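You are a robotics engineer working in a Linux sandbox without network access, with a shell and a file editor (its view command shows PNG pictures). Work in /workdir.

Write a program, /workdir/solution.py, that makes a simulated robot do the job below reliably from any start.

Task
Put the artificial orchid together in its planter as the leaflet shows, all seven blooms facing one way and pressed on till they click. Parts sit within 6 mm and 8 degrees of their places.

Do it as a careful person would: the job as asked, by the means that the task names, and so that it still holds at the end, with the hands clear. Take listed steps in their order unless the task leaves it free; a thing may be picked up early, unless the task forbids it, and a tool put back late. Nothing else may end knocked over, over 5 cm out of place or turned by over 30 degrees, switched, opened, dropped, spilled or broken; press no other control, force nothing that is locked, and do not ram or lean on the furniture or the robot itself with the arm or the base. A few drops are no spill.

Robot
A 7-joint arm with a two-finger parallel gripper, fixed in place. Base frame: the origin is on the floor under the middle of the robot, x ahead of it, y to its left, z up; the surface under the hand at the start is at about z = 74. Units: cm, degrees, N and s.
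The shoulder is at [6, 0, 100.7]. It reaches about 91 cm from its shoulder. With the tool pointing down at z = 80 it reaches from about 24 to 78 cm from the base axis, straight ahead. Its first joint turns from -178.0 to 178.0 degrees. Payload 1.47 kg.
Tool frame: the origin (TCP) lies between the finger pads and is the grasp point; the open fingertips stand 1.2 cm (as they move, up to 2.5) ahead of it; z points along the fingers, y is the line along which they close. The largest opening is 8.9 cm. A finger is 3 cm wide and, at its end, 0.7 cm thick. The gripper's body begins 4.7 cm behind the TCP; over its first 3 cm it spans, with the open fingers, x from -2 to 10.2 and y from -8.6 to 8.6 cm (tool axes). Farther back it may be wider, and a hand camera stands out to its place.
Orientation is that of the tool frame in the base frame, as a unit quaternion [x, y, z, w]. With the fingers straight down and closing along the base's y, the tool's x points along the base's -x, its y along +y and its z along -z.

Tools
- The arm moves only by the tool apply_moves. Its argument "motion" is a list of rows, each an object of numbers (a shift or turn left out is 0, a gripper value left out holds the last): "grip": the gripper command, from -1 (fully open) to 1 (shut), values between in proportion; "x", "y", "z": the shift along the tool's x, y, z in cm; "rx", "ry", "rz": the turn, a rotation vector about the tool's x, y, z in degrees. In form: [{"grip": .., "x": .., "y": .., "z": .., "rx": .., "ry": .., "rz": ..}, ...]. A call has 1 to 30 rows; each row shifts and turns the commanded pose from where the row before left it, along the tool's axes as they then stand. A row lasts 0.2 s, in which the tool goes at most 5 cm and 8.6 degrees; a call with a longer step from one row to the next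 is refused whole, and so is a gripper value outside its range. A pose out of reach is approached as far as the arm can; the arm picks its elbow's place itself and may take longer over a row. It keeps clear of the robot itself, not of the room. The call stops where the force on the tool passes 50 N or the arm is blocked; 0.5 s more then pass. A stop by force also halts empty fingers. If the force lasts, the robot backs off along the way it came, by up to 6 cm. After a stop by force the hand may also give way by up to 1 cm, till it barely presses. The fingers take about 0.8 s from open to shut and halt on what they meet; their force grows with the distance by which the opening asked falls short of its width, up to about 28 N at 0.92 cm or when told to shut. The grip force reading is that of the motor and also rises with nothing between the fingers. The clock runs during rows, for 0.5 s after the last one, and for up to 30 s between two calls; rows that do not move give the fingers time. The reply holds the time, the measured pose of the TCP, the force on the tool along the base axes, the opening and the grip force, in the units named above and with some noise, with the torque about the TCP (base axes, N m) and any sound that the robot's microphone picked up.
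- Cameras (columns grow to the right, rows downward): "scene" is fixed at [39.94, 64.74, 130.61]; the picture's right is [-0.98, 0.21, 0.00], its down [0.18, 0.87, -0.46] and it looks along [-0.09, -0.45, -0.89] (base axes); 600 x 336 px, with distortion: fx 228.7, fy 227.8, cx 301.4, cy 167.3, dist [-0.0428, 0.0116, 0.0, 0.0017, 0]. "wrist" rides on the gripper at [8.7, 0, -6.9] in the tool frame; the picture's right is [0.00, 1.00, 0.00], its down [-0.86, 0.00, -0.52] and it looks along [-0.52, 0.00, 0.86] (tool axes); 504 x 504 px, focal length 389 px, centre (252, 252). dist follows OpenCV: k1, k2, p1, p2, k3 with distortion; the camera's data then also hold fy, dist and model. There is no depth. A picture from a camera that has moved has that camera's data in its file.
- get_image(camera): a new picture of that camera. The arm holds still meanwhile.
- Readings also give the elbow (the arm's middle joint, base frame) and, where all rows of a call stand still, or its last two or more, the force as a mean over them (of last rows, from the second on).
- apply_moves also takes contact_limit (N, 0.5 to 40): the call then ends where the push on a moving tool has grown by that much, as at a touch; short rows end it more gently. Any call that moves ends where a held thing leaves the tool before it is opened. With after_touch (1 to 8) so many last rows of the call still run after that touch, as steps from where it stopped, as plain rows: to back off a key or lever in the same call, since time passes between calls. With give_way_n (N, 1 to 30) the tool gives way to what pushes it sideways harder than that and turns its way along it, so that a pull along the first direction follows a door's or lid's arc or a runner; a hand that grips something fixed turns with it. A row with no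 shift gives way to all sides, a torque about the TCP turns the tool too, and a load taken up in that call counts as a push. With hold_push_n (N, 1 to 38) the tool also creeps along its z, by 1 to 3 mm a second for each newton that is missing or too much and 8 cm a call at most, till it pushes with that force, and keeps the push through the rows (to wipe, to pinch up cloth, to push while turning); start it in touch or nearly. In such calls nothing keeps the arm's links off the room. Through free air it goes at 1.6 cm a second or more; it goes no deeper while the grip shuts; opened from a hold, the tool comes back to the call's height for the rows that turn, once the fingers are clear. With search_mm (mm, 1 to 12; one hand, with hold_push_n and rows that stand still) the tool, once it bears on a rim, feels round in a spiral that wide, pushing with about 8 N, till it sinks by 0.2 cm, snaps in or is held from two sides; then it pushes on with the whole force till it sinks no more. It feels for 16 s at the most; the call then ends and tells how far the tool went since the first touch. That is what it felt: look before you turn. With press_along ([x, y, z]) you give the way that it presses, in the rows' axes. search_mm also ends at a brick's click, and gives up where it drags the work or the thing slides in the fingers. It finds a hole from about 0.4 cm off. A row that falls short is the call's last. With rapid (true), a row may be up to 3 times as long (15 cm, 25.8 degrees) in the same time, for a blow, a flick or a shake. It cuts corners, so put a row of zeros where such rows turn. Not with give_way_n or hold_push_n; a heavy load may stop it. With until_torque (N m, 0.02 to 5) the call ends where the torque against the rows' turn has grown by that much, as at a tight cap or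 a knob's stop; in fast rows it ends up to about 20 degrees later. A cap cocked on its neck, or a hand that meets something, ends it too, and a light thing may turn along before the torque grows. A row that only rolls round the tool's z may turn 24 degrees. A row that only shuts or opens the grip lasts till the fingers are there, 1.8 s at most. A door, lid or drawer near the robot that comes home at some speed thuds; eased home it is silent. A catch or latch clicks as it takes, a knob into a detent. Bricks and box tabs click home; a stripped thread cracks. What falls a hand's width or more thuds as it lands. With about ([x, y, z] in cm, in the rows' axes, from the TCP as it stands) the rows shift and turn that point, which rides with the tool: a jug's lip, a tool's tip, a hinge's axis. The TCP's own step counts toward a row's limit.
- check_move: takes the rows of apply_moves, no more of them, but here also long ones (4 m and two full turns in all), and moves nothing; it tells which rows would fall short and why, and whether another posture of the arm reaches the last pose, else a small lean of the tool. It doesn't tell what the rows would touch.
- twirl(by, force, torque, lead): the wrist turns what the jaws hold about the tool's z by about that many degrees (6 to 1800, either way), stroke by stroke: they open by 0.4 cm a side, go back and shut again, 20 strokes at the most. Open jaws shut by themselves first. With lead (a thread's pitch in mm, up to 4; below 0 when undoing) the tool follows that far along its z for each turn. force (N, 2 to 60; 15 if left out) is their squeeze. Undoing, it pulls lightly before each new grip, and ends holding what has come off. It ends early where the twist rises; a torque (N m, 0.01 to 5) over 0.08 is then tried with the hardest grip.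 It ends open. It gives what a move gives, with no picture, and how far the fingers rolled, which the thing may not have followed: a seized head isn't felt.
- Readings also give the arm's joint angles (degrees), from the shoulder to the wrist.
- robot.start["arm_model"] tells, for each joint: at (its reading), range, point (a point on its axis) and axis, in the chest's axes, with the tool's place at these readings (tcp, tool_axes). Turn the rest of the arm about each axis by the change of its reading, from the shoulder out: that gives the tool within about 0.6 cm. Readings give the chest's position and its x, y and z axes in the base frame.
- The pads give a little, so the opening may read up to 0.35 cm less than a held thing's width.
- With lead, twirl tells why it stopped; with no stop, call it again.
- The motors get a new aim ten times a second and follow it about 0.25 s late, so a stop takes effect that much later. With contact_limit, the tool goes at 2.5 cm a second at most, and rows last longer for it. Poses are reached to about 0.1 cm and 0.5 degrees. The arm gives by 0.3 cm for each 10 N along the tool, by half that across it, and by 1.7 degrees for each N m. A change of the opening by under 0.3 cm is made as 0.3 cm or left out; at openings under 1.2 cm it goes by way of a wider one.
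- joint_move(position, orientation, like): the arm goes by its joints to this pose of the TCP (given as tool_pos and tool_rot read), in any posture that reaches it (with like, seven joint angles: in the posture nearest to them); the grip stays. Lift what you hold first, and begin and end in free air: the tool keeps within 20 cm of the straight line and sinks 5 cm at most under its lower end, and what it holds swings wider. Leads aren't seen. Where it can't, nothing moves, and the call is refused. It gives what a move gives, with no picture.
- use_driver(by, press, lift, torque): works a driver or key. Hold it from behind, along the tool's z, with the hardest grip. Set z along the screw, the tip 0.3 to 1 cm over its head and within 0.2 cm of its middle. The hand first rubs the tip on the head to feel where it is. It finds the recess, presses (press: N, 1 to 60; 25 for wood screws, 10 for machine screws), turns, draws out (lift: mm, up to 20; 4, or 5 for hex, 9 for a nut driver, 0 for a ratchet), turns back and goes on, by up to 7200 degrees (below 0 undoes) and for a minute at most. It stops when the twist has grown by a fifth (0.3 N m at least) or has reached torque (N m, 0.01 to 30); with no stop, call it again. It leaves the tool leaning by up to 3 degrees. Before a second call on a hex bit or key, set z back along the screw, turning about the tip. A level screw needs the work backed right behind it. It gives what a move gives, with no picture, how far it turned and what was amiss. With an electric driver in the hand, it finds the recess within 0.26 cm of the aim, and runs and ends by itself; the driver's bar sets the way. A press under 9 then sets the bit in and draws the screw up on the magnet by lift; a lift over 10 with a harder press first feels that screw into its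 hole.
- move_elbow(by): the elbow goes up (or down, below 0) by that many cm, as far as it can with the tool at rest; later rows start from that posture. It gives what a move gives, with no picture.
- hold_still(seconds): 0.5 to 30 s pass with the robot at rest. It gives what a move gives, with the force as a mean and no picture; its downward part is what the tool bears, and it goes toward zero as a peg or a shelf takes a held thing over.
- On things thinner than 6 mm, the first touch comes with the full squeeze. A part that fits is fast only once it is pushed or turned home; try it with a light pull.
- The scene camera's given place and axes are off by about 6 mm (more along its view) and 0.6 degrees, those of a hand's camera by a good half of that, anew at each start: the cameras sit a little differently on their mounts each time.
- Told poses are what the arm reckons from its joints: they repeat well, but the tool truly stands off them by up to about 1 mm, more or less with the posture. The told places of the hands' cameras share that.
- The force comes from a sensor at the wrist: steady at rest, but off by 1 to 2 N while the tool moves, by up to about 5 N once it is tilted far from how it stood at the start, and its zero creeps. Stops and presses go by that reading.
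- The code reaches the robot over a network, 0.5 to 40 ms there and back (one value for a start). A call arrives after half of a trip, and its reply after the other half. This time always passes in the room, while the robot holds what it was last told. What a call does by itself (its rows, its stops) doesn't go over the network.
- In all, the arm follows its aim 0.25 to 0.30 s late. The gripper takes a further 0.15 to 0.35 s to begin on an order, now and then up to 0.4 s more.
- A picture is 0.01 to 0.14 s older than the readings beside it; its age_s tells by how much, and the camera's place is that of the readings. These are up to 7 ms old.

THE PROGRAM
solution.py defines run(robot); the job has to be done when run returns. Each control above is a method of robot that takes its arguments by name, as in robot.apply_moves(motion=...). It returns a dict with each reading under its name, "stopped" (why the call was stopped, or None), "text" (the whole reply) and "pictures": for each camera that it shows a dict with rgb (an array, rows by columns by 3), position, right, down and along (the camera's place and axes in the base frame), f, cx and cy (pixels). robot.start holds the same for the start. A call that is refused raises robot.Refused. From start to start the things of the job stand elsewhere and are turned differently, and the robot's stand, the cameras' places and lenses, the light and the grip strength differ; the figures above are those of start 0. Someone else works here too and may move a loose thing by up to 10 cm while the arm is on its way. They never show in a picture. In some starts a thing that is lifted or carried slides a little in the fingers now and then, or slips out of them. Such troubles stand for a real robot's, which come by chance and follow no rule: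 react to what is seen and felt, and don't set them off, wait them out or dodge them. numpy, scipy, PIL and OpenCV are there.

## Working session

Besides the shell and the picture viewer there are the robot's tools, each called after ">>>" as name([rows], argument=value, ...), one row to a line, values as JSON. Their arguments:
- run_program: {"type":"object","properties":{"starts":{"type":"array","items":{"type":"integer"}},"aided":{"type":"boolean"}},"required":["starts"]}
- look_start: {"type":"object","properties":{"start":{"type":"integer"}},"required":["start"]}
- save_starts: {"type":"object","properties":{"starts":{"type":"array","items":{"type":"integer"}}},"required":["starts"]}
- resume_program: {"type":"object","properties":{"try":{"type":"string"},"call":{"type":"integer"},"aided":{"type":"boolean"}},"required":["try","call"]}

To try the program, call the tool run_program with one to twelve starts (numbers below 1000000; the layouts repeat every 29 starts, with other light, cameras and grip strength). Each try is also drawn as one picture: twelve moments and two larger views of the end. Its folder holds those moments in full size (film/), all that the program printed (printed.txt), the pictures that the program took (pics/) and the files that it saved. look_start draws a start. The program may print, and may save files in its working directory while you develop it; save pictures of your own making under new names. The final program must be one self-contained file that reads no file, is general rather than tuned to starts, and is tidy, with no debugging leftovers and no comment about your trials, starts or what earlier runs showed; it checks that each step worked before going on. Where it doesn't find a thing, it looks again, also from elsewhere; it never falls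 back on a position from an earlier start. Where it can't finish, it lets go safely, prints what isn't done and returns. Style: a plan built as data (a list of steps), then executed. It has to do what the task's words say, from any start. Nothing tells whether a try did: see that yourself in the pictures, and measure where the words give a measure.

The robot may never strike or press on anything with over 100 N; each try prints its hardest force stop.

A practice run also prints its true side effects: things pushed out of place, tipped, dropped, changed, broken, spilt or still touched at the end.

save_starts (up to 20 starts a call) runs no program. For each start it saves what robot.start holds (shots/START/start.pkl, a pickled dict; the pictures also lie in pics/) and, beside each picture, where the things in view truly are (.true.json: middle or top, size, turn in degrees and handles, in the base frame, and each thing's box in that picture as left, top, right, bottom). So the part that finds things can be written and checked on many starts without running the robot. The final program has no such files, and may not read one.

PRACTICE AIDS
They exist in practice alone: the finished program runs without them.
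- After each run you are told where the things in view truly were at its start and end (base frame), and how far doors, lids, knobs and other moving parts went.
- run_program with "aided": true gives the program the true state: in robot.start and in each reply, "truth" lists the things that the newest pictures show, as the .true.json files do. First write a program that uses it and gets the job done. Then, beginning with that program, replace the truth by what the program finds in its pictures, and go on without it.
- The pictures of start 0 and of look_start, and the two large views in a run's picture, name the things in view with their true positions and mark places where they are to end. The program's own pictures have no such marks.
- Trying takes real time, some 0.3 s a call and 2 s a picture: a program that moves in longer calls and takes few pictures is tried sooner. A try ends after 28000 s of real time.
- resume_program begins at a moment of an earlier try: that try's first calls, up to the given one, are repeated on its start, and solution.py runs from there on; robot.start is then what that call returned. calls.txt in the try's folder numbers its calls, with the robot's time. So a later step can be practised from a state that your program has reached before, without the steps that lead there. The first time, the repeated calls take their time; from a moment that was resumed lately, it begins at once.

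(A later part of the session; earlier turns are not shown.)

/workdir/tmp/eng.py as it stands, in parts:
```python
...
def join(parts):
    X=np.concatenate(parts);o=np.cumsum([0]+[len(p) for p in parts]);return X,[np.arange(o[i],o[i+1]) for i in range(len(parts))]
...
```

```bash
mkdir -p /workdir/prog; cd /workdir; cat > prog/a_geometry.py <<'E'
"""Puts the artificial orchid together in its planter. Lengths are in cm, angles in degrees, forces in N."""
import functools
import heapq
import itertools
import math

import cv2
import numpy as np
from scipy import ndimage
from scipy.interpolate import CubicSpline
from scipy.spatial import ConvexHull, cKDTree
from scipy.spatial.transform import Rotation

X, Y, Z = np.eye(3)
TABLE = 74.0


class Trouble(Exception):
    """A step did not work out."""


# ---------------------------------------------------------------- geometry
def sin(degrees):
    return np.sin(np.radians(degrees))


def cos(degrees):
    return np.cos(np.radians(degrees))


def length(v):
    return np.linalg.norm(v, axis=-1)


def unit(v):
    v = np.asarray(v, float)
    return v / (length(v)[..., None] + 1e-12)


def dots(a, b):
    return np.einsum('...i,...i->...', a, b)


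def angle(a, b):
    return np.degrees(np.arccos(np.clip(dots(unit(a), unit(b)), -1, 1)))


def pose(R, p):
    T = np.eye(4)
    T[:3, :3], T[:3, 3] = R, p
    return T


def shift(*p):
    return pose(np.eye(3), p[0] if len(p) == 1 else p)


def turn(axis, degrees):
    return pose(Rotation.from_rotvec(unit(axis) * degrees, degrees=True).as_matrix(), 0)


def upright(x, y, z, yaw):
    return shift(x, y, z) @ turn(Z, yaw)


def frame(z, y, p):
    """The pose at p whose z axis is z and whose y axis is nearest to y."""
    z = unit(z)
    y = unit(y - np.dot(y, z) * z)
    return pose(np.column_stack([np.cross(y, z), y, z]), p)


def inverse(T):
    return pose(T[:3, :3].T, -T[:3, :3].T @ T[:3, 3])


def nudge(v):
    """The pose given by a shift and a rotation vector."""
    return pose(Rotation.from_rotvec(v[3:6], degrees=True).as_matrix(), v[:3])


def offset(A, B):
    """Shift and rotation vector from pose A to pose B, in A's axes."""
    D = inverse(A) @ B
    return np.r_[D[:3, 3], Rotation.from_matrix(D[:3, :3]).as_rotvec(degrees=True)]


def apart(A, B):
    """Distance and angle between two poses."""
    v = offset(A, B)
    return length(v[:3]), length(v[3:])


def between(A, B, count):
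    """Poses in equal steps from A, which is left out, to B."""
    v = offset(A, B)
    return [A @ nudge(v * (i + 1) / count) for i in range(count)]


def apply(T, points):
    """Points carried by one pose or by each of an array of poses."""
    return points @ np.swapaxes(T[..., :3, :3], -1, -2) + (T[:3, 3] if T.ndim == 2 else T[..., None, :3, 3])


def yaw_of(T):
    return math.degrees(math.atan2(T[1, 0], T[0, 0]))


def grid(*axes):
    return np.array(list(itertools.product(*axes)), float)


def thin_out(points, cell):
    return points[np.unique(np.floor(points / cell), axis=0, return_index=True)[1]]


E
cat > prog/b_arm.py <<'E'
# ---------------------------------------------------------------- the arm and the hand
SHOULDER = np.array([6.0, 0.0, 100.7])
LINKS = [(0, 0, 0), (0, -90, 0), (0, 90, 29.3), (5.25, 90, 0), (7.75, 90, 34.25), (0, 90, 0), (7.6, -90, 24.7)]
LIMITS = np.array([[-175, 175], [-116, 118], [-175, 175], [-3, 181], [-175, 175], [-95, 178], [-175, 175.0]])
ARM_BALLS = np.array([  # link, centre in its frame, radius
    (1, 0, 0, 7, 5.5), (1, 0, -8, 8, 4.5), (1, 0, -15, 7, 5), (1, 0, -15, 0, 5), (2, 0, 0, -8, 5), (2, 3, 0, -2, 5.8),
    (3, 0, 0, 0, 5.8), (3, 0, 0, 7, 5), (3, 7, -6, 7, 4.5), (3, 7.75, -12, 3, 5), (4, 0, 0, -17, 4.4),
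    (4, 0, 0, -11, 4.4), (4, 0, 5, -6, 4.2), (4, 0, 5, 0, 4.5), (4, 0, 0, -5, 4.2), (5, 0, 0, 0, 4.5),
    (6, 0, 0, -26.5, 4.4), (6, 0, 0, -22, 4.4), (6, 0, 0, -18, 4.2)])
BASE_BALLS = np.array([(6, 0, z, 6) for z in (78, 85, 92, 100)], float)
OPEN = 8.8


def link_frames(q):
    """Frames (n, 7, 4, 4) of the seven links for joint angles (n, 7); the last is the tool's."""
    q = np.radians(np.atleast_2d(q))
    q[:, 3] = np.pi - q[:, 3]
    T = np.tile(shift(SHOULDER), (len(q), 1, 1))
    frames = []
    for i, (a, alpha, d) in enumerate(LINKS):
        ca, sa, c, s = cos(alpha), sin(alpha), np.cos(q[:, i]), np.sin(q[:, i])
        A = np.zeros_like(T)
        A[:, 0, 0], A[:, 0, 1], A[:, 0, 3] = c, -s, a
        A[:, 1, 0], A[:, 1, 1], A[:, 1, 2], A[:, 1, 3] = s * ca, c * ca, -sa, -sa * d
        A[:, 2, 0], A[:, 2, 1], A[:, 2, 2], A[:, 2, 3] = s * sa, c * sa, ca, ca * d
        A[:, 3, 3] = 1
        T = T @ A
        frames.append(T)
    return np.stack(frames, 1)


def tool_at(q):
    return link_frames(q)[0, 6]


def jacobian(frames):
    """How the tool shifts (m) and turns (rad) with each joint (rad)."""
    axes = frames[:, :, :3, 2] * np.array([1, 1, 1, -1, 1, 1, 1])[:, None]
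    arms = (frames[:, 6:, :3, 3] - frames[:, :, :3, 3]) / 100
    return np.concatenate([np.cross(axes, arms), axes], 2).transpose(0, 2, 1)


def follow(q, way, step=2.0):
    """Postures (steps, n, 7) that the arm passes from each of q as the tool shifts along the vector way."""
    count = max(1, math.ceil(length(way) / step))
    passed = [np.atleast_2d(q)]
    start = link_frames(q)[:, 6]
    for i in range(1, count + 1):
        q = passed[-1]
        for _ in range(2):
            frames = link_frames(q)
            J, T = jacobian(frames), frames[:, 6]
            twist = np.cross(T[:, :3, :3], start[:, :3, :3], axis=1).sum(2) / 2
            miss = np.c_[(start[:, :3, 3] + way * i / count - T[:, :3, 3]) / 100, twist]
            Jt = J.transpose(0, 2, 1)
            q = q + np.degrees(Jt @ np.linalg.solve(J @ Jt + 1e-5 * np.eye(6), miss[..., None]))[..., 0]
        passed.append(q)
    return np.array(passed)


def postures(T, step=6.0):
    """All joint angles within the limits that put the tool at T, with the last joint on a grid."""
    q7 = np.radians(np.arange(-171, 171.1, step))
    x6 = np.outer(np.cos(q7), T[:3, 0]) - np.outer(np.sin(q7), T[:3, 1])
    z6 = np.cross(x6, T[:3, 2])
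    reach = T[:3, 3] - 24.7 * T[:3, 2] - 7.6 * x6 - SHOULDER
    upper, fore = math.hypot(29.3, 5.25), math.hypot(34.25, 7.75)
    cos_elbow = (upper ** 2 + fore ** 2 - length(reach) ** 2) / (2 * upper * fore)
    q4 = np.arccos(np.clip(cos_elbow, -1, 1)) - math.atan2(5.25, 29.3) - math.atan2(7.75, 34.25)
    # In the arm's plane (out, up) the wrist lies towards w, and the forearm's axis points along f.
    f = np.stack([np.sin(q4), -np.cos(q4)], 1)
    w = unit(np.array([5.25, 29.3]) + 34.25 * f + 7.75 * np.stack([np.cos(q4), np.sin(q4)], 1))
    f_along, f_across = dots(f, w), f[:, 0] * w[:, 1] - f[:, 1] * w[:, 0]
    u = unit(reach)
    side = z6 - dots(z6, u)[:, None] * u
    # The plane swivels about u till the forearm's axis is square to the sixth joint's.
    cos_swivel = -f_along * dots(z6, u) / (f_across * length(side) + 1e-12)
    ok = (np.abs(cos_elbow) < 1) & (np.abs(cos_swivel) <= 1)
    q7, x6, z6, q4, w, u, side, cos_swivel, f_along, f_across = (
        a[ok] for a in (q7, x6, z6, q4, w, u, unit(side), cos_swivel, f_along, f_across))
    found = []
    for sign in (1, -1):
        v = cos_swivel[:, None] * side + sign * np.sqrt(1 - cos_swivel ** 2)[:, None] * np.cross(u, side)
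        x3, z3 = w[:, :1] * u + w[:, 1:] * v, w[:, 1:] * u - w[:, :1] * v
        z5 = f_along[:, None] * u + f_across[:, None] * v
        x4 = np.cos(q4)[:, None] * x3 + np.sin(q4)[:, None] * z3
        x5 = np.cross(z5, z6)
        q5 = np.arctan2(dots(np.cross(x4, x5), z5), dots(x4, x5))
        q6 = np.arctan2(dots(np.cross(x5, x6), z6), dots(x5, x6))
        for flip in (1, -1):
            q1 = np.arctan2(flip * z3[:, 1], flip * z3[:, 0])
            q2 = flip * np.arccos(np.clip(z3[:, 2], -1, 1))
            x2 = np.stack([np.cos(q1) * np.cos(q2), np.sin(q1) * np.cos(q2), -np.sin(q2)], 1)
            q3 = np.arctan2(dots(np.cross(x2, x3), z3), dots(x2, x3))
            found.append(np.degrees(np.stack([q1, q2, q3, np.pi - q4, q5, q6, q7], 1)))
    q = np.concatenate(found)
    return q[limit_room(q) > 0]


def limit_room(q):
    return np.minimum(q - LIMITS[:, 0], LIMITS[:, 1] - q).min(-1)


def awkwardness(q):
    """A cost for postures with a low elbow, near a joint's limit or near a singularity."""
    frames = link_frames(q)
    ease = np.linalg.svd(jacobian(frames) * np.array([1, 1, 1, .3, .3, .3])[:, None], compute_uv=False)[:, -1]
    return (4 * np.maximum(0, 124 - frames[:, 3, 2, 3]) + 4 * np.maximum(0, 20 - limit_room(q))
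            + 3000 * np.maximum(0, 0.05 - ease) + np.maximum(0, np.abs(np.atleast_2d(q)[:, 2]) - 90))


def fingertip(width):
    """How far the fingertips stand ahead of the TCP."""
    return math.sqrt(5.5 ** 2 - (width / 2 - 0.9) ** 2) - 2.99


@functools.lru_cache(None)
def hand_balls(width, fine=False):
    """Balls (x, y, z, radius) that fill the hand, in the tool frame."""
    if fine:
        finger = [grid(np.linspace(-1.15, 1.15, 6), [0.35], np.linspace(-3.65, -0.35, 8), [0.35]),
                  grid(np.linspace(-1.35, 1.35, 7), [0.15, 0.55], [-0.15], [0.15]),
                  grid([-0.45, 0.45], [1.0], np.linspace(-3.7, -1.45, 4), [0.52])]
    else:
        finger = [grid([-0.8, 0.8], [0.5], [-0.7, -2.0, -3.2], [1.05])]
    finger += [grid([-0.65, 0.65], [0.95], [-4.6], [0.98]), [(0, 2.0, -5.8, 1.2), (0, 2.7, -7.4, 1.4), (0, 0.6, -6.2, 1)]]
    finger = np.concatenate(finger) + (0, width / 2, fingertip(width), 0)
    body = [grid([0], [-3, 0, 3], [-7], [2.6]), grid([0], [-1.8, 1.8], [-10.5], [3.7]),
            [(0, 0, -14, 4.4), (-4, 0, -9.6, 2.3), (-4, 0, -11, 2.3)],
            [(9.2, 0, -8.2, 2.3), (7, 0, -9.9, 1.4), (5, 0, -11.4, 1.4)]]
    return np.concatenate([finger, finger * (1, -1, 1, 1)] + body)


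E
cat > prog/c_shapes.py <<'E'
# ---------------------------------------------------------------- the things
class Block:
    """A thing made of boxes, each a pose and half sizes in the thing's frame."""

    def __init__(self, *boxes):
        self.boxes = [(T, np.array(half, float)) for T, half in boxes]
        self.pieces = [apply(T, grid([-1, 1], [-1, 1], [-1, 1]) * half) for T, half in self.boxes]

    def distance(self, points):
        least = np.full(len(points), np.inf)
        for T, half in self.boxes:
            out = np.abs((points - T[:3, 3]) @ T[:3, :3]) - half
            least = np.minimum(least, length(np.maximum(out, 0)) + np.minimum(out.max(1), 0))
        return least

    @functools.cached_property
    def skin(self):
        return skin_of(self.pieces, 0.5)


class Part:
    """A thing made of convex pieces, each an array of corners, listed by colour."""

    def __init__(self, **coloured):
        self.coloured = coloured
        self.pieces = sum(coloured.values(), [])
        self.skin = skin_of(self.pieces, 0.2)
        self.tree = cKDTree(self.skin)
        self.low, self.high = self.skin.min(0), self.skin.max(0)

    def distance(self, points):
        least = length(np.maximum(0, np.maximum(self.low - points, points - self.high)))
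        near = least < 7
        least[near] = self.tree.query(points[near], eps=0.03)[0]
        return least


def skin_of(pieces, cell):
    """Points spread over the surfaces of convex pieces."""
    points = []
    for piece in pieces:
        for corners in piece[ConvexHull(piece, qhull_options='QJ').simplices]:
            n = math.ceil(length(corners - np.roll(corners, 1, 0)).max() / cell * 1.3)
            a, b = np.triu_indices(n + 1)
            points.append(np.c_[a, b - a, n - b] / n @ corners)
    return thin_out(np.concatenate(points), cell)


def slab(half_x, half_y, height):
    """A box that hangs below its frame."""
    return shift(0, 0, -height / 2), (half_x, half_y, height / 2)


def lathe(profile, at=(0, 0, 0), sides=16):
    """A round piece from its radii and heights."""
    around = np.arange(sides) * 360 / sides
    return np.concatenate([np.c_[r * cos(around), r * sin(around), np.full(sides, z)] for r, z in profile]) + at


def rod(a, b, radius):
    size = length(b - a)
    ends = [(0.7 * radius, -0.7 * radius), (radius, 0), (radius, size), (0.7 * radius, size + 0.7 * radius)]
    return apply(frame(b - a, Y, a), lathe(ends, sides=10))


PEG = 2.27
COLLAR = 0.67


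def plug():
    """The square peg and the round collar of a leaf or spike. The frame's origin is the collar's foot."""
    return [grid([-0.4, 0.4], [-0.4, 0.4], [0, -PEG]), lathe([(COLLAR, 0), (COLLAR, 2.02), (0.5, 2.7)])]


def leaf(rib, widths, fold):
    """A leaf arching towards +x, from the control points of its midrib and its half widths."""
    def curve(u):
        k = np.arange(5)
        return np.array([1, 4, 6, 4, 1]) * u[:, None] ** k * (1 - u[:, None]) ** (4 - k) @ np.insert(rib, 1, 0, 1)
    u = np.linspace(0, 1, 15)
    normal = np.cross(unit(curve(u + 1e-4) - curve(u - 1e-4)), Y)
    half = CubicSpline([0, .1, .25, .45, .65, .8, .92, 1], widths)(u)
    section = [(0, 0, 0.09), (0.5, 0.12, 0.1), (1, fold, 0.115)]
    return Part(green=plug() + [
        np.array([curve(u)[j] + side * half[j] * out * Y + (half[j] * rise + face * thick) * normal[j]
                  for j in (i, i + 1) for out, rise, thick in section for face in (1, -1)])
        for i in range(len(u) - 1) for side in (1, -1)])


PIN_FOOT, PIN_TOP = 0.89, 1.78


def spike(stems, pins):
    """A flower spike arching towards +x. The first stem ends in the bud; pins stand on the given nodes."""
    stems = [np.insert(np.array(stem, float), 1, 0, 1) for stem in stems]
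    nodes = np.insert(np.array(pins, float), 1, 0, 1)
    pieces = plug() + [rod(a, b, 0.28) for stem in stems for a, b in zip(stem, stem[1:])]
    pieces.append(lathe([(0.66 * cos(a), 0.68 * sin(a)) for a in range(-75, 76, 30)], stems[0][-1], 10))
    for node in nodes:
        pieces += [lathe([(0.3, 0.1), (0.4, 0.45), (0.445, PIN_FOOT)], node, 12),
                   lathe([(0.19, PIN_FOOT), (0.19, PIN_TOP - 0.15), (0.1, PIN_TOP)], node, 10)]
    part = Part(green=pieces)
    part.stem, part.seats = stems[0], nodes + PIN_FOOT * Z
    return part


CAP = 0.7


def bloom():
    """A bloom facing +x. The frame's origin is the foot of its cap."""
    u = np.array([0, .15, .3, .45, .6, .75, .85, .93, 1])
    petals = []
    for lean, size, width, peak, blunt, depth, slope in [
            (0, 2.417, 0.838, 1.442, 0.755, 0.786, 0.109), (79.5, 2.426, 1.248, 1.351, 0.661, 0.841, 0.12),
            (143.2, 2.477, 0.725, 1.57, 0.742, 0.823, 0.094), (180, 1.3, 0.44, 1.2, 0.6, 0.95, 0.42)]:
        half = width * np.sin(np.pi * (0.985 * u + 0.005) ** peak) ** blunt
        flat = np.array([(depth + slope * r + face, side * h, r)
                         for r, h in zip(u * size, half) for side in (1, -1) for face in (0.025, -0.025)])
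        petals += [apply(shift(1.2 * Z) @ turn(X, a), flat) for a in {lean % 360, -lean % 360}]
    return Part(green=[lathe([(CAP, 0), (CAP, 1.75), (0.65, 1.86), (0.44, 2.0)], sides=24)], pink=petals)


SHAPES = {
    'long leaf': leaf([(0.231, 2.4), (1.048, 4.186), (4.674, 6.966), (10.505, 5.053), (12.467, 3.566)],
                      [0.704, 1.161, 1.83, 2.414, 2.367, 1.796, 1.01, 0.194], 0.347),
    'short leaf': leaf([(0.17, 2.4), (0.559, 4.18), (3.363, 7.141), (7.201, 5.014), (8.455, 3.617)],
                       [0.611, 0.962, 1.546, 2.036, 1.986, 1.49, 0.83, 0.204], 0.325),
    'short spike': spike([[(0, 2.5), (0, 9.65), (1, 11.63), (3, 12.64), (8.3, 12.65), (13.5, 10.94), (15.78, 9.5)]],
                         [(3, 12.64), (8.3, 12.65), (13.5, 10.94)]),
    'tall spike': spike([[(0, 2.5), (0, 16.65), (0.4, 18.87), (1.4, 20.27), (6.7, 20.47), (11.9, 18.16), (14.17, 16.41)],
                         [(0, 15.5), (-2.04, 17.46), (-4, 18.16)]],
                        [(-4, 18.16), (1.4, 20.27), (6.7, 20.47), (11.9, 18.16)]),
    'bloom': bloom(),
    'moss': Block(slab(8.5, 2.8, 4)),
    'planter': Block(slab(10, 4.4, 7)),
    'leaf rack': Block(slab(13, 4.3, 3)),
    'spike rack': Block(slab(11.5, 4.6, 3)),
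    'bloom rack': Block(slab(13, 5.4, 1.2)),
    'leaflet': Block((turn(Y, 30) @ shift(0.3, 0, 15.2), (0.5, 21.1, 15.2)), (shift(12, 0, 4), (7.5, 21.1, 4))),
    'room': Block((shift(0, 0, TABLE - 50), (200, 200, 50)), (shift(-10.2, 17.1, 120), (3, 3, 50)),
                  (shift(-10.2, 17.1, 150), (12, 12, 9))),
}


class Thing:
    def __init__(self, kind, T):
        self.kind, self.shape, self.T = kind, SHAPES[kind], T

    @property
    def place(self):
        return self.T[:3, 3]

    def distance(self, points):
        return self.shape.distance((points - self.T[:3, 3]) @ self.T[:3, :3])


E
cat > prog/d_planning.py <<'E'
# ---------------------------------------------------------------- keeping clear
def ball_room(things, centres, radii):
    """The least gap between the things and each set of balls; centres is (sets, balls, 3)."""
    points = centres.reshape(-1, 3)
    least = np.full(len(points), np.inf)
    for thing in things:
        least = np.minimum(least, thing.distance(points))
    return (least.reshape(centres.shape[:-1]) - radii).min(-1)


def hand_room(things, tools, width):
    """The least gap between the things and the hand at each of the tool poses."""
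    balls = np.r_[hand_balls(width, True), ARM_BALLS[-3:, 1:]]
    return ball_room(things, apply(np.asarray(tools), balls[:, :3]), balls[:, 3])


def arm_centres(frames):
    links = frames[:, ARM_BALLS[:, 0].astype(int)]
    return np.einsum('nkij,kj->nki', links[..., :3, :3], ARM_BALLS[:, 1:4]) + links[..., :3, 3]


class Space:
    """The free space for the arm with the hand at one opening, perhaps holding a part."""

    def __init__(self, things, width, load=None):
        self.things, self.hand = list(things), hand_balls(round(width, 1))
        if load is not None:
            self.hand = np.r_[self.hand, np.insert(thin_out(load, 1.0), 3, 0.5, 1)]

    def arm_room(self, q):
        """The least gap between the arm's links and the things, or the robot itself."""
        frames = link_frames(q)
        arm, radii = arm_centres(frames), ARM_BALLS[:, 4]
        hand = apply(frames[:, 6], self.hand[:, :3])
        base = np.broadcast_to(BASE_BALLS[:, :3], (len(arm), len(BASE_BALLS), 3))
        inner, inner_radii = np.concatenate([base, arm[:, :12]], 1), np.r_[BASE_BALLS[:, 3], radii[:12]]
        to_hand = length(hand[:, :, None] - inner[:, None]) - self.hand[:, 3:] - inner_radii
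        to_wrist = length(arm[:, 11:, None] - inner[:, None, :9]) - radii[11:, None] - inner_radii[:9]
        own = np.minimum(to_hand.min((1, 2)), to_wrist.min((1, 2)))
        return np.minimum(ball_room(self.things, arm[:, :-3], radii[:-3]), np.where(own < 1, own - 1, 99))

    def tool_room(self, tools):
        balls = np.r_[self.hand, ARM_BALLS[-3:, 1:]]
        return ball_room(self.things, apply(np.asarray(tools), balls[:, :3]), balls[:, 3])

    def room(self, q):
        return np.minimum(self.arm_room(q), self.tool_room(link_frames(q)[:, 6]))

    def stances(self, T, near, ways=(), keep=6, step=6.0):
        """The best clear postures for tool pose T, with costs; the tool can go on by each shift in ways."""
        q = postures(T, step)
        if len(q):
            q = q[limit_room(q) > 4]
        if not len(q):
            return q, np.zeros(0)
        cost = awkwardness(q) + travel(q, near)
        order = np.argsort(cost)[:40]
        q, cost = q[order], cost[order]
        ok = self.arm_room(q) > 1.5
        end = q
        for way in ways:
            passed = follow(end, way)
            end = passed[-1]
            ok &= (limit_room(passed).min(0) > 4) & (self.arm_room(end) > 1.0)
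            ok &= np.abs(np.diff(passed, axis=0)).max((0, 2)) < 12
            cost = cost + awkwardness(end)
        order = np.flatnonzero(ok)[np.argsort(cost[ok])][:keep]
        return q[order], cost[order]

    def route(self, start, goal, lean=180):
        """Postures that lead from start to goal in straight joint moves, well clear of things, or None."""
        ends = np.array([start, goal])
        end_tools, end_room = link_frames(ends)[:, 6], self.room(ends)

        def clear(a, b):
            q = a + np.linspace(0, 1, 2 + int(np.abs(b - a).sum() / 4))[:, None] * (b - a)
            tools = link_frames(q)[:, 6]
            away = length(tools[:, None, :3, 3] - end_tools[:, :3, 3])
            need = np.minimum(3.5, (np.minimum(0.7 * end_room, end_room - 0.1) + 0.15 * away).min(1))
            if angle(tools[:, :3, 2], -Z).max() > max(min(lean, 105), angle(end_tools[:, :3, 2], -Z).max() + 3):
                return False
            return all((self.room(q[part]) >= need[part]).all() for part in (np.s_[::5], np.s_[:]))

        if clear(start, goal):
            return [goal]
        nodes = [start, goal]
        for q, T in zip(ends, end_tools):
            for way in (Z, unit(Z - T[:3, 2]), unit(Z + unit((SHOULDER - T[:3, 3]) * (1, 1, 0)))):
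                nodes += list(follow(q, 32 * way, 4)[[2, 4, 6, 8], 0])
        random = np.random.default_rng(0)
        verdicts = {}
        for spread in (0, 25, 50, 80):
            mix = random.random((60 if spread else 0, 1))
            extra = start * mix + goal * (1 - mix) + random.normal(0, 1, (len(mix), 7)) * spread
            extra = np.r_[nodes[2:], extra] if not spread else extra
            extra = extra[(limit_room(extra) > 4) & (self.room(extra) > 3)]
            nodes = (nodes if spread else nodes[:2]) + list(extra[np.argsort(awkwardness(extra))][:24])
            path = lazy_search(np.array(nodes), clear, verdicts)
            if path:
                return path
        return None


def travel(a, b):
    """A cost for going from one posture to another."""
    change = np.abs(np.asarray(a) - b)
    return 0.7 * change.max(-1) + 0.1 * change.sum(-1)


def lazy_search(nodes, clear, verdicts, patience=120):
    """The cheapest chain from node 0 to node 1; links are tested only when they are about to be used."""
    cost = travel(nodes[:, None], nodes[None]) + 25
    queue, done, tests = [(0, 0, [0])], set(), 0
    while queue and tests < patience:
        _, spent, chain = heapq.heappop(queue)
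        here = chain[-1]
        if here in done:
            continue
        if len(chain) > 1:
            link = tuple(sorted(chain[-2:]))
            if link not in verdicts:
                verdicts[link] = clear(*nodes[list(link)])
                tests += 1
            if not verdicts[link]:
                continue
        if here == 1:
            return list(nodes[chain[1:]])
        done.add(here)
        for i in set(range(len(nodes))) - done:
            total = spent + cost[here, i]
            heapq.heappush(queue, (total + (cost[i, 1] if i != 1 else 0), total, chain + [i]))
    return None


E
cat > tmp/t.py <<'E'
import time,glob
t=time.time()
exec(''.join(open(f).read() for f in sorted(glob.glob('/workdir/prog/[a-d]_*.py'))))
print(time.time()-t,{k:len(s.skin) for k,s in SHAPES.items() if isinstance(s,Part)})
L=SHAPES['long leaf'];print(L.low,L.high)
things=[Thing('room',np.eye(4)),Thing('planter',upright(47.6,7.5,81,62)),Thing('leaflet',upright(62.9,2.4,74,-3)),Thing('tall spike',upright(56.7,-14.5,77,-101)),Thing('long leaf',upright(46.8,28.3,77,81))]
S=Space(things,4)
A=frame(np.array([.3,0,-1]),Y,(50,-25,95));B=frame(np.array([1,0,-.3]),Y,(38,30,84))
t=time.time();qa,c=S.stances(A,np.zeros(7),[-4*Z]);qb,c2=S.stances(B,qa[0],[4*X]);print(time.time()-t,qa[0],qb[0],c,c2)
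t=time.time();print(S.route(qa[0],qb[0]),time.time()-t)
print(tool_at(follow(qb[0],np.array([3,4,5.]))[-1,0]).round(3),B.round(3))
E
python tmp/t.py
```

```text
2.286895513534546 {'long leaf': 4082, 'short leaf': 2765, 'short spike': 2551, 'tall spike': 3330, 'bloom': 959}
[-0.67       -2.47867627 -2.27      ] [12.57712407  2.47797849  6.30719595]
0.02247333526611328 [ 28.98303463  -2.44559963 -60.97515429 125.89380965  10.10254704
  41.53000633 141.        ] [125.09106809  22.60984096 -56.0339344  148.52635566 -98.57482061
  50.94206098 -15.        ] [139.79301516 141.96378624 142.71193559 145.30013555 145.52405353
 145.66116497] [151.48266622 160.19546823 174.94046886 219.33739267 254.93439494
 262.183619  ]
[array([ 28.51394636, -10.61621359, -57.88210395, 117.14648612,
        -0.86830413,  53.96530209, 150.34808588]), array([ 27.01055497, -16.2829011 , -52.04353099,  94.72487276,
        -5.7272917 ,  80.19510807, 154.6170626 ]), array([125.09106809,  22.60984096, -56.0339344 , 148.52635566,
       -98.57482061,  50.94206098, -15.        ])] 0.18002843856811523
[[-0.287 -0.     0.958 41.   ]
 [-0.     1.     0.    34.   ]
 [-0.958 -0.    -0.287 89.   ]
 [ 0.     0.     0.     1.   ]] [[-0.287  0.     0.958 38.   ]
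 [ 0.     1.     0.    30.   ]
 [-0.958  0.    -0.287 84.   ]
 [ 0.     0.     0.     1.   ]]
```

```bash
cd /workdir; ls; ls prog src tmp runs; wc -l prog/*.py src/*.py tmp/*.py
```

```text
pics
prog
runs
shots
solution.py
src
start0
tmp
prog:
a_geometry.py
b_arm.py
c_shapes.py
d_planning.py

runs:
002_start1
004_start16
005_start16
006_start0
007_start12
007_start6
008_start6
009_start6
010_start6
011_start6
012_start6
013_start0
013_start13
014_start13
015_start6

src:
base.py
dev.py
ex1.py
ex2.py
ex3.py
ex4.py
ex5.py
kin.py
p1.py
p2.py
p3.py
p4.py

tmp:
a.png
b.png
bloom.pkl
bloom.py
c.png
cal.py
d.png
eng.py
leaf.pkl
leaf.py
long.png
m1.png
m2.png
m3.png
mont.py
mossfit.py
planter.py
s0.png
sh.py
sheet.py
short.png
spike.pkl
spike.py
t.py
tab.py
  116 prog/a_geometry.py
  133 prog/b_arm.py
  157 prog/c_shapes.py
  134 prog/d_planning.py
   49 src/base.py
   49 src/dev.py
   10 src/ex1.py
   41 src/ex2.py
   31 src/ex3.py
   47 src/ex4.py
   40 src/ex5.py
   70 src/kin.py
   16 src/p1.py
   15 src/p2.py
   17 src/p3.py
   26 src/p4.py
   54 tmp/bloom.py
   65 tmp/cal.py
  137 tmp/eng.py
   59 tmp/leaf.py
   10 tmp/mont.py
   14 tmp/mossfit.py
   24 tmp/planter.py
    8 tmp/sh.py
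   10 tmp/sheet.py
   36 tmp/spike.py
   11 tmp/t.py
   15 tmp/tab.py
 1394 total
```

```bash
cd /workdir; cat prog/a_geometry.py prog/b_arm.py
```

```text
"""Puts the artificial orchid together in its planter. Lengths are in cm, angles in degrees, forces in N."""
import functools
import heapq
import itertools
import math

import cv2
import numpy as np
from scipy import ndimage
from scipy.interpolate import CubicSpline
from scipy.spatial import ConvexHull, cKDTree
from scipy.spatial.transform import Rotation

X, Y, Z = np.eye(3)
TABLE = 74.0


class Trouble(Exception):
    """A step did not work out."""


# ---------------------------------------------------------------- geometry
def sin(degrees):
    return np.sin(np.radians(degrees))


def cos(degrees):
    return np.cos(np.radians(degrees))


def length(v):
    return np.linalg.norm(v, axis=-1)


def unit(v):
    v = np.asarray(v, float)
    return v / (length(v)[..., None] + 1e-12)


def dots(a, b):
    return np.einsum('...i,...i->...', a, b)


def angle(a, b):
    return np.degrees(np.arccos(np.clip(dots(unit(a), unit(b)), -1, 1)))


def pose(R, p):
    T = np.eye(4)
    T[:3, :3], T[:3, 3] = R, p
    return T


def shift(*p):
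    return pose(np.eye(3), p[0] if len(p) == 1 else p)


def turn(axis, degrees):
    return pose(Rotation.from_rotvec(unit(axis) * degrees, degrees=True).as_matrix(), 0)


def upright(x, y, z, yaw):
    return shift(x, y, z) @ turn(Z, yaw)


def frame(z, y, p):
    """The pose at p whose z axis is z and whose y axis is nearest to y."""
    z = unit(z)
    y = unit(y - np.dot(y, z) * z)
    return pose(np.column_stack([np.cross(y, z), y, z]), p)


def inverse(T):
    return pose(T[:3, :3].T, -T[:3, :3].T @ T[:3, 3])


def nudge(v):
    """The pose given by a shift and a rotation vector."""
    return pose(Rotation.from_rotvec(v[3:6], degrees=True).as_matrix(), v[:3])


def offset(A, B):
    """Shift and rotation vector from pose A to pose B, in A's axes."""
    D = inverse(A) @ B
    return np.r_[D[:3, 3], Rotation.from_matrix(D[:3, :3]).as_rotvec(degrees=True)]


def apart(A, B):
    """Distance and angle between two poses."""
    v = offset(A, B)
    return length(v[:3]), length(v[3:])


def between(A, B, count):
    """Poses in equal steps from A, which is left out, to B."""
    v = offset(A, B)
    return [A @ nudge(v * (i + 1) / count) for i in range(count)]


def apply(T, points):
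    """Points carried by one pose or by each of an array of poses."""
    return points @ np.swapaxes(T[..., :3, :3], -1, -2) + (T[:3, 3] if T.ndim == 2 else T[..., None, :3, 3])


def yaw_of(T):
    return math.degrees(math.atan2(T[1, 0], T[0, 0]))


def grid(*axes):
    return np.array(list(itertools.product(*axes)), float)


def thin_out(points, cell):
    return points[np.unique(np.floor(points / cell), axis=0, return_index=True)[1]]


# ---------------------------------------------------------------- the arm and the hand
SHOULDER = np.array([6.0, 0.0, 100.7])
LINKS = [(0, 0, 0), (0, -90, 0), (0, 90, 29.3), (5.25, 90, 0), (7.75, 90, 34.25), (0, 90, 0), (7.6, -90, 24.7)]
LIMITS = np.array([[-175, 175], [-116, 118], [-175, 175], [-3, 181], [-175, 175], [-95, 178], [-175, 175.0]])
ARM_BALLS = np.array([  # link, centre in its frame, radius
    (1, 0, 0, 7, 5.5), (1, 0, -8, 8, 4.5), (1, 0, -15, 7, 5), (1, 0, -15, 0, 5), (2, 0, 0, -8, 5), (2, 3, 0, -2, 5.8),
    (3, 0, 0, 0, 5.8), (3, 0, 0, 7, 5), (3, 7, -6, 7, 4.5), (3, 7.75, -12, 3, 5), (4, 0, 0, -17, 4.4),
    (4, 0, 0, -11, 4.4), (4, 0, 5, -6, 4.2), (4, 0, 5, 0, 4.5), (4, 0, 0, -5, 4.2), (5, 0, 0, 0, 4.5),
    (6, 0, 0, -26.5, 4.4), (6, 0, 0, -22, 4.4), (6, 0, 0, -18, 4.2)])
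BASE_BALLS = np.array([(6, 0, z, 6) for z in (78, 85, 92, 100)], float)
OPEN = 8.8


def link_frames(q):
    """Frames (n, 7, 4, 4) of the seven links for joint angles (n, 7); the last is the tool's."""
    q = np.radians(np.atleast_2d(q))
    q[:, 3] = np.pi - q[:, 3]
    T = np.tile(shift(SHOULDER), (len(q), 1, 1))
    frames = []
    for i, (a, alpha, d) in enumerate(LINKS):
        ca, sa, c, s = cos(alpha), sin(alpha), np.cos(q[:, i]), np.sin(q[:, i])
        A = np.zeros_like(T)
        A[:, 0, 0], A[:, 0, 1], A[:, 0, 3] = c, -s, a
        A[:, 1, 0], A[:, 1, 1], A[:, 1, 2], A[:, 1, 3] = s * ca, c * ca, -sa, -sa * d
        A[:, 2, 0], A[:, 2, 1], A[:, 2, 2], A[:, 2, 3] = s * sa, c * sa, ca, ca * d
        A[:, 3, 3] = 1
        T = T @ A
        frames.append(T)
    return np.stack(frames, 1)


def tool_at(q):
    return link_frames(q)[0, 6]


def jacobian(frames):
    """How the tool shifts (m) and turns (rad) with each joint (rad)."""
    axes = frames[:, :, :3, 2] * np.array([1, 1, 1, -1, 1, 1, 1])[:, None]
    arms = (frames[:, 6:, :3, 3] - frames[:, :, :3, 3]) / 100
    return np.concatenate([np.cross(axes, arms), axes], 2).transpose(0, 2, 1)


def follow(q, way, step=2.0):
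    """Postures (steps, n, 7) that the arm passes from each of q as the tool shifts along the vector way."""
    count = max(1, math.ceil(length(way) / step))
    passed = [np.atleast_2d(q)]
    start = link_frames(q)[:, 6]
    for i in range(1, count + 1):
        q = passed[-1]
        for _ in range(2):
            frames = link_frames(q)
            J, T = jacobian(frames), frames[:, 6]
            twist = np.cross(T[:, :3, :3], start[:, :3, :3], axis=1).sum(2) / 2
            miss = np.c_[(start[:, :3, 3] + way * i / count - T[:, :3, 3]) / 100, twist]
            Jt = J.transpose(0, 2, 1)
            q = q + np.degrees(Jt @ np.linalg.solve(J @ Jt + 1e-5 * np.eye(6), miss[..., None]))[..., 0]
        passed.append(q)
    return np.array(passed)


def postures(T, step=6.0):
    """All joint angles within the limits that put the tool at T, with the last joint on a grid."""
    q7 = np.radians(np.arange(-171, 171.1, step))
    x6 = np.outer(np.cos(q7), T[:3, 0]) - np.outer(np.sin(q7), T[:3, 1])
    z6 = np.cross(x6, T[:3, 2])
    reach = T[:3, 3] - 24.7 * T[:3, 2] - 7.6 * x6 - SHOULDER
    upper, fore = math.hypot(29.3, 5.25), math.hypot(34.25, 7.75)
    cos_elbow = (upper ** 2 + fore ** 2 - length(reach) ** 2) / (2 * upper * fore)
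    q4 = np.arccos(np.clip(cos_elbow, -1, 1)) - math.atan2(5.25, 29.3) - math.atan2(7.75, 34.25)
    # In the arm's plane (out, up) the wrist lies towards w, and the forearm's axis points along f.
    f = np.stack([np.sin(q4), -np.cos(q4)], 1)
    w = unit(np.array([5.25, 29.3]) + 34.25 * f + 7.75 * np.stack([np.cos(q4), np.sin(q4)], 1))
    f_along, f_across = dots(f, w), f[:, 0] * w[:, 1] - f[:, 1] * w[:, 0]
    u = unit(reach)
    side = z6 - dots(z6, u)[:, None] * u
    # The plane swivels about u till the forearm's axis is square to the sixth joint's.
    cos_swivel = -f_along * dots(z6, u) / (f_across * length(side) + 1e-12)
    ok = (np.abs(cos_elbow) < 1) & (np.abs(cos_swivel) <= 1)
    q7, x6, z6, q4, w, u, side, cos_swivel, f_along, f_across = (
        a[ok] for a in (q7, x6, z6, q4, w, u, unit(side), cos_swivel, f_along, f_across))
    found = []
    for sign in (1, -1):
        v = cos_swivel[:, None] * side + sign * np.sqrt(1 - cos_swivel ** 2)[:, None] * np.cross(u, side)
        x3, z3 = w[:, :1] * u + w[:, 1:] * v, w[:, 1:] * u - w[:, :1] * v
        z5 = f_along[:, None] * u + f_across[:, None] * v
        x4 = np.cos(q4)[:, None] * x3 + np.sin(q4)[:, None] * z3
        x5 = np.cross(z5, z6)
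        q5 = np.arctan2(dots(np.cross(x4, x5), z5), dots(x4, x5))
        q6 = np.arctan2(dots(np.cross(x5, x6), z6), dots(x5, x6))
        for flip in (1, -1):
            q1 = np.arctan2(flip * z3[:, 1], flip * z3[:, 0])
            q2 = flip * np.arccos(np.clip(z3[:, 2], -1, 1))
            x2 = np.stack([np.cos(q1) * np.cos(q2), np.sin(q1) * np.cos(q2), -np.sin(q2)], 1)
            q3 = np.arctan2(dots(np.cross(x2, x3), z3), dots(x2, x3))
            found.append(np.degrees(np.stack([q1, q2, q3, np.pi - q4, q5, q6, q7], 1)))
    q = np.concatenate(found)
    return q[limit_room(q) > 0]


def limit_room(q):
    return np.minimum(q - LIMITS[:, 0], LIMITS[:, 1] - q).min(-1)


def awkwardness(q):
    """A cost for postures with a low elbow, near a joint's limit or near a singularity."""
    frames = link_frames(q)
    ease = np.linalg.svd(jacobian(frames) * np.array([1, 1, 1, .3, .3, .3])[:, None], compute_uv=False)[:, -1]
    return (4 * np.maximum(0, 124 - frames[:, 3, 2, 3]) + 4 * np.maximum(0, 20 - limit_room(q))
            + 3000 * np.maximum(0, 0.05 - ease) + np.maximum(0, np.abs(np.atleast_2d(q)[:, 2]) - 90))


def fingertip(width):
    """How far the fingertips stand ahead of the TCP."""
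    return math.sqrt(5.5 ** 2 - (width / 2 - 0.9) ** 2) - 2.99


@functools.lru_cache(None)
def hand_balls(width, fine=False):
    """Balls (x, y, z, radius) that fill the hand, in the tool frame."""
    if fine:
        finger = [grid(np.linspace(-1.15, 1.15, 6), [0.35], np.linspace(-3.65, -0.35, 8), [0.35]),
                  grid(np.linspace(-1.35, 1.35, 7), [0.15, 0.55], [-0.15], [0.15]),
                  grid([-0.45, 0.45], [1.0], np.linspace(-3.7, -1.45, 4), [0.52])]
    else:
        finger = [grid([-0.8, 0.8], [0.5], [-0.7, -2.0, -3.2], [1.05])]
    finger += [grid([-0.65, 0.65], [0.95], [-4.6], [0.98]), [(0, 2.0, -5.8, 1.2), (0, 2.7, -7.4, 1.4), (0, 0.6, -6.2, 1)]]
    finger = np.concatenate(finger) + (0, width / 2, fingertip(width), 0)
    body = [grid([0], [-3, 0, 3], [-7], [2.6]), grid([0], [-1.8, 1.8], [-10.5], [3.7]),
            [(0, 0, -14, 4.4), (-4, 0, -9.6, 2.3), (-4, 0, -11, 2.3)],
            [(9.2, 0, -8.2, 2.3), (7, 0, -9.9, 1.4), (5, 0, -11.4, 1.4)]]
    return np.concatenate([finger, finger * (1, -1, 1, 1)] + body)
```

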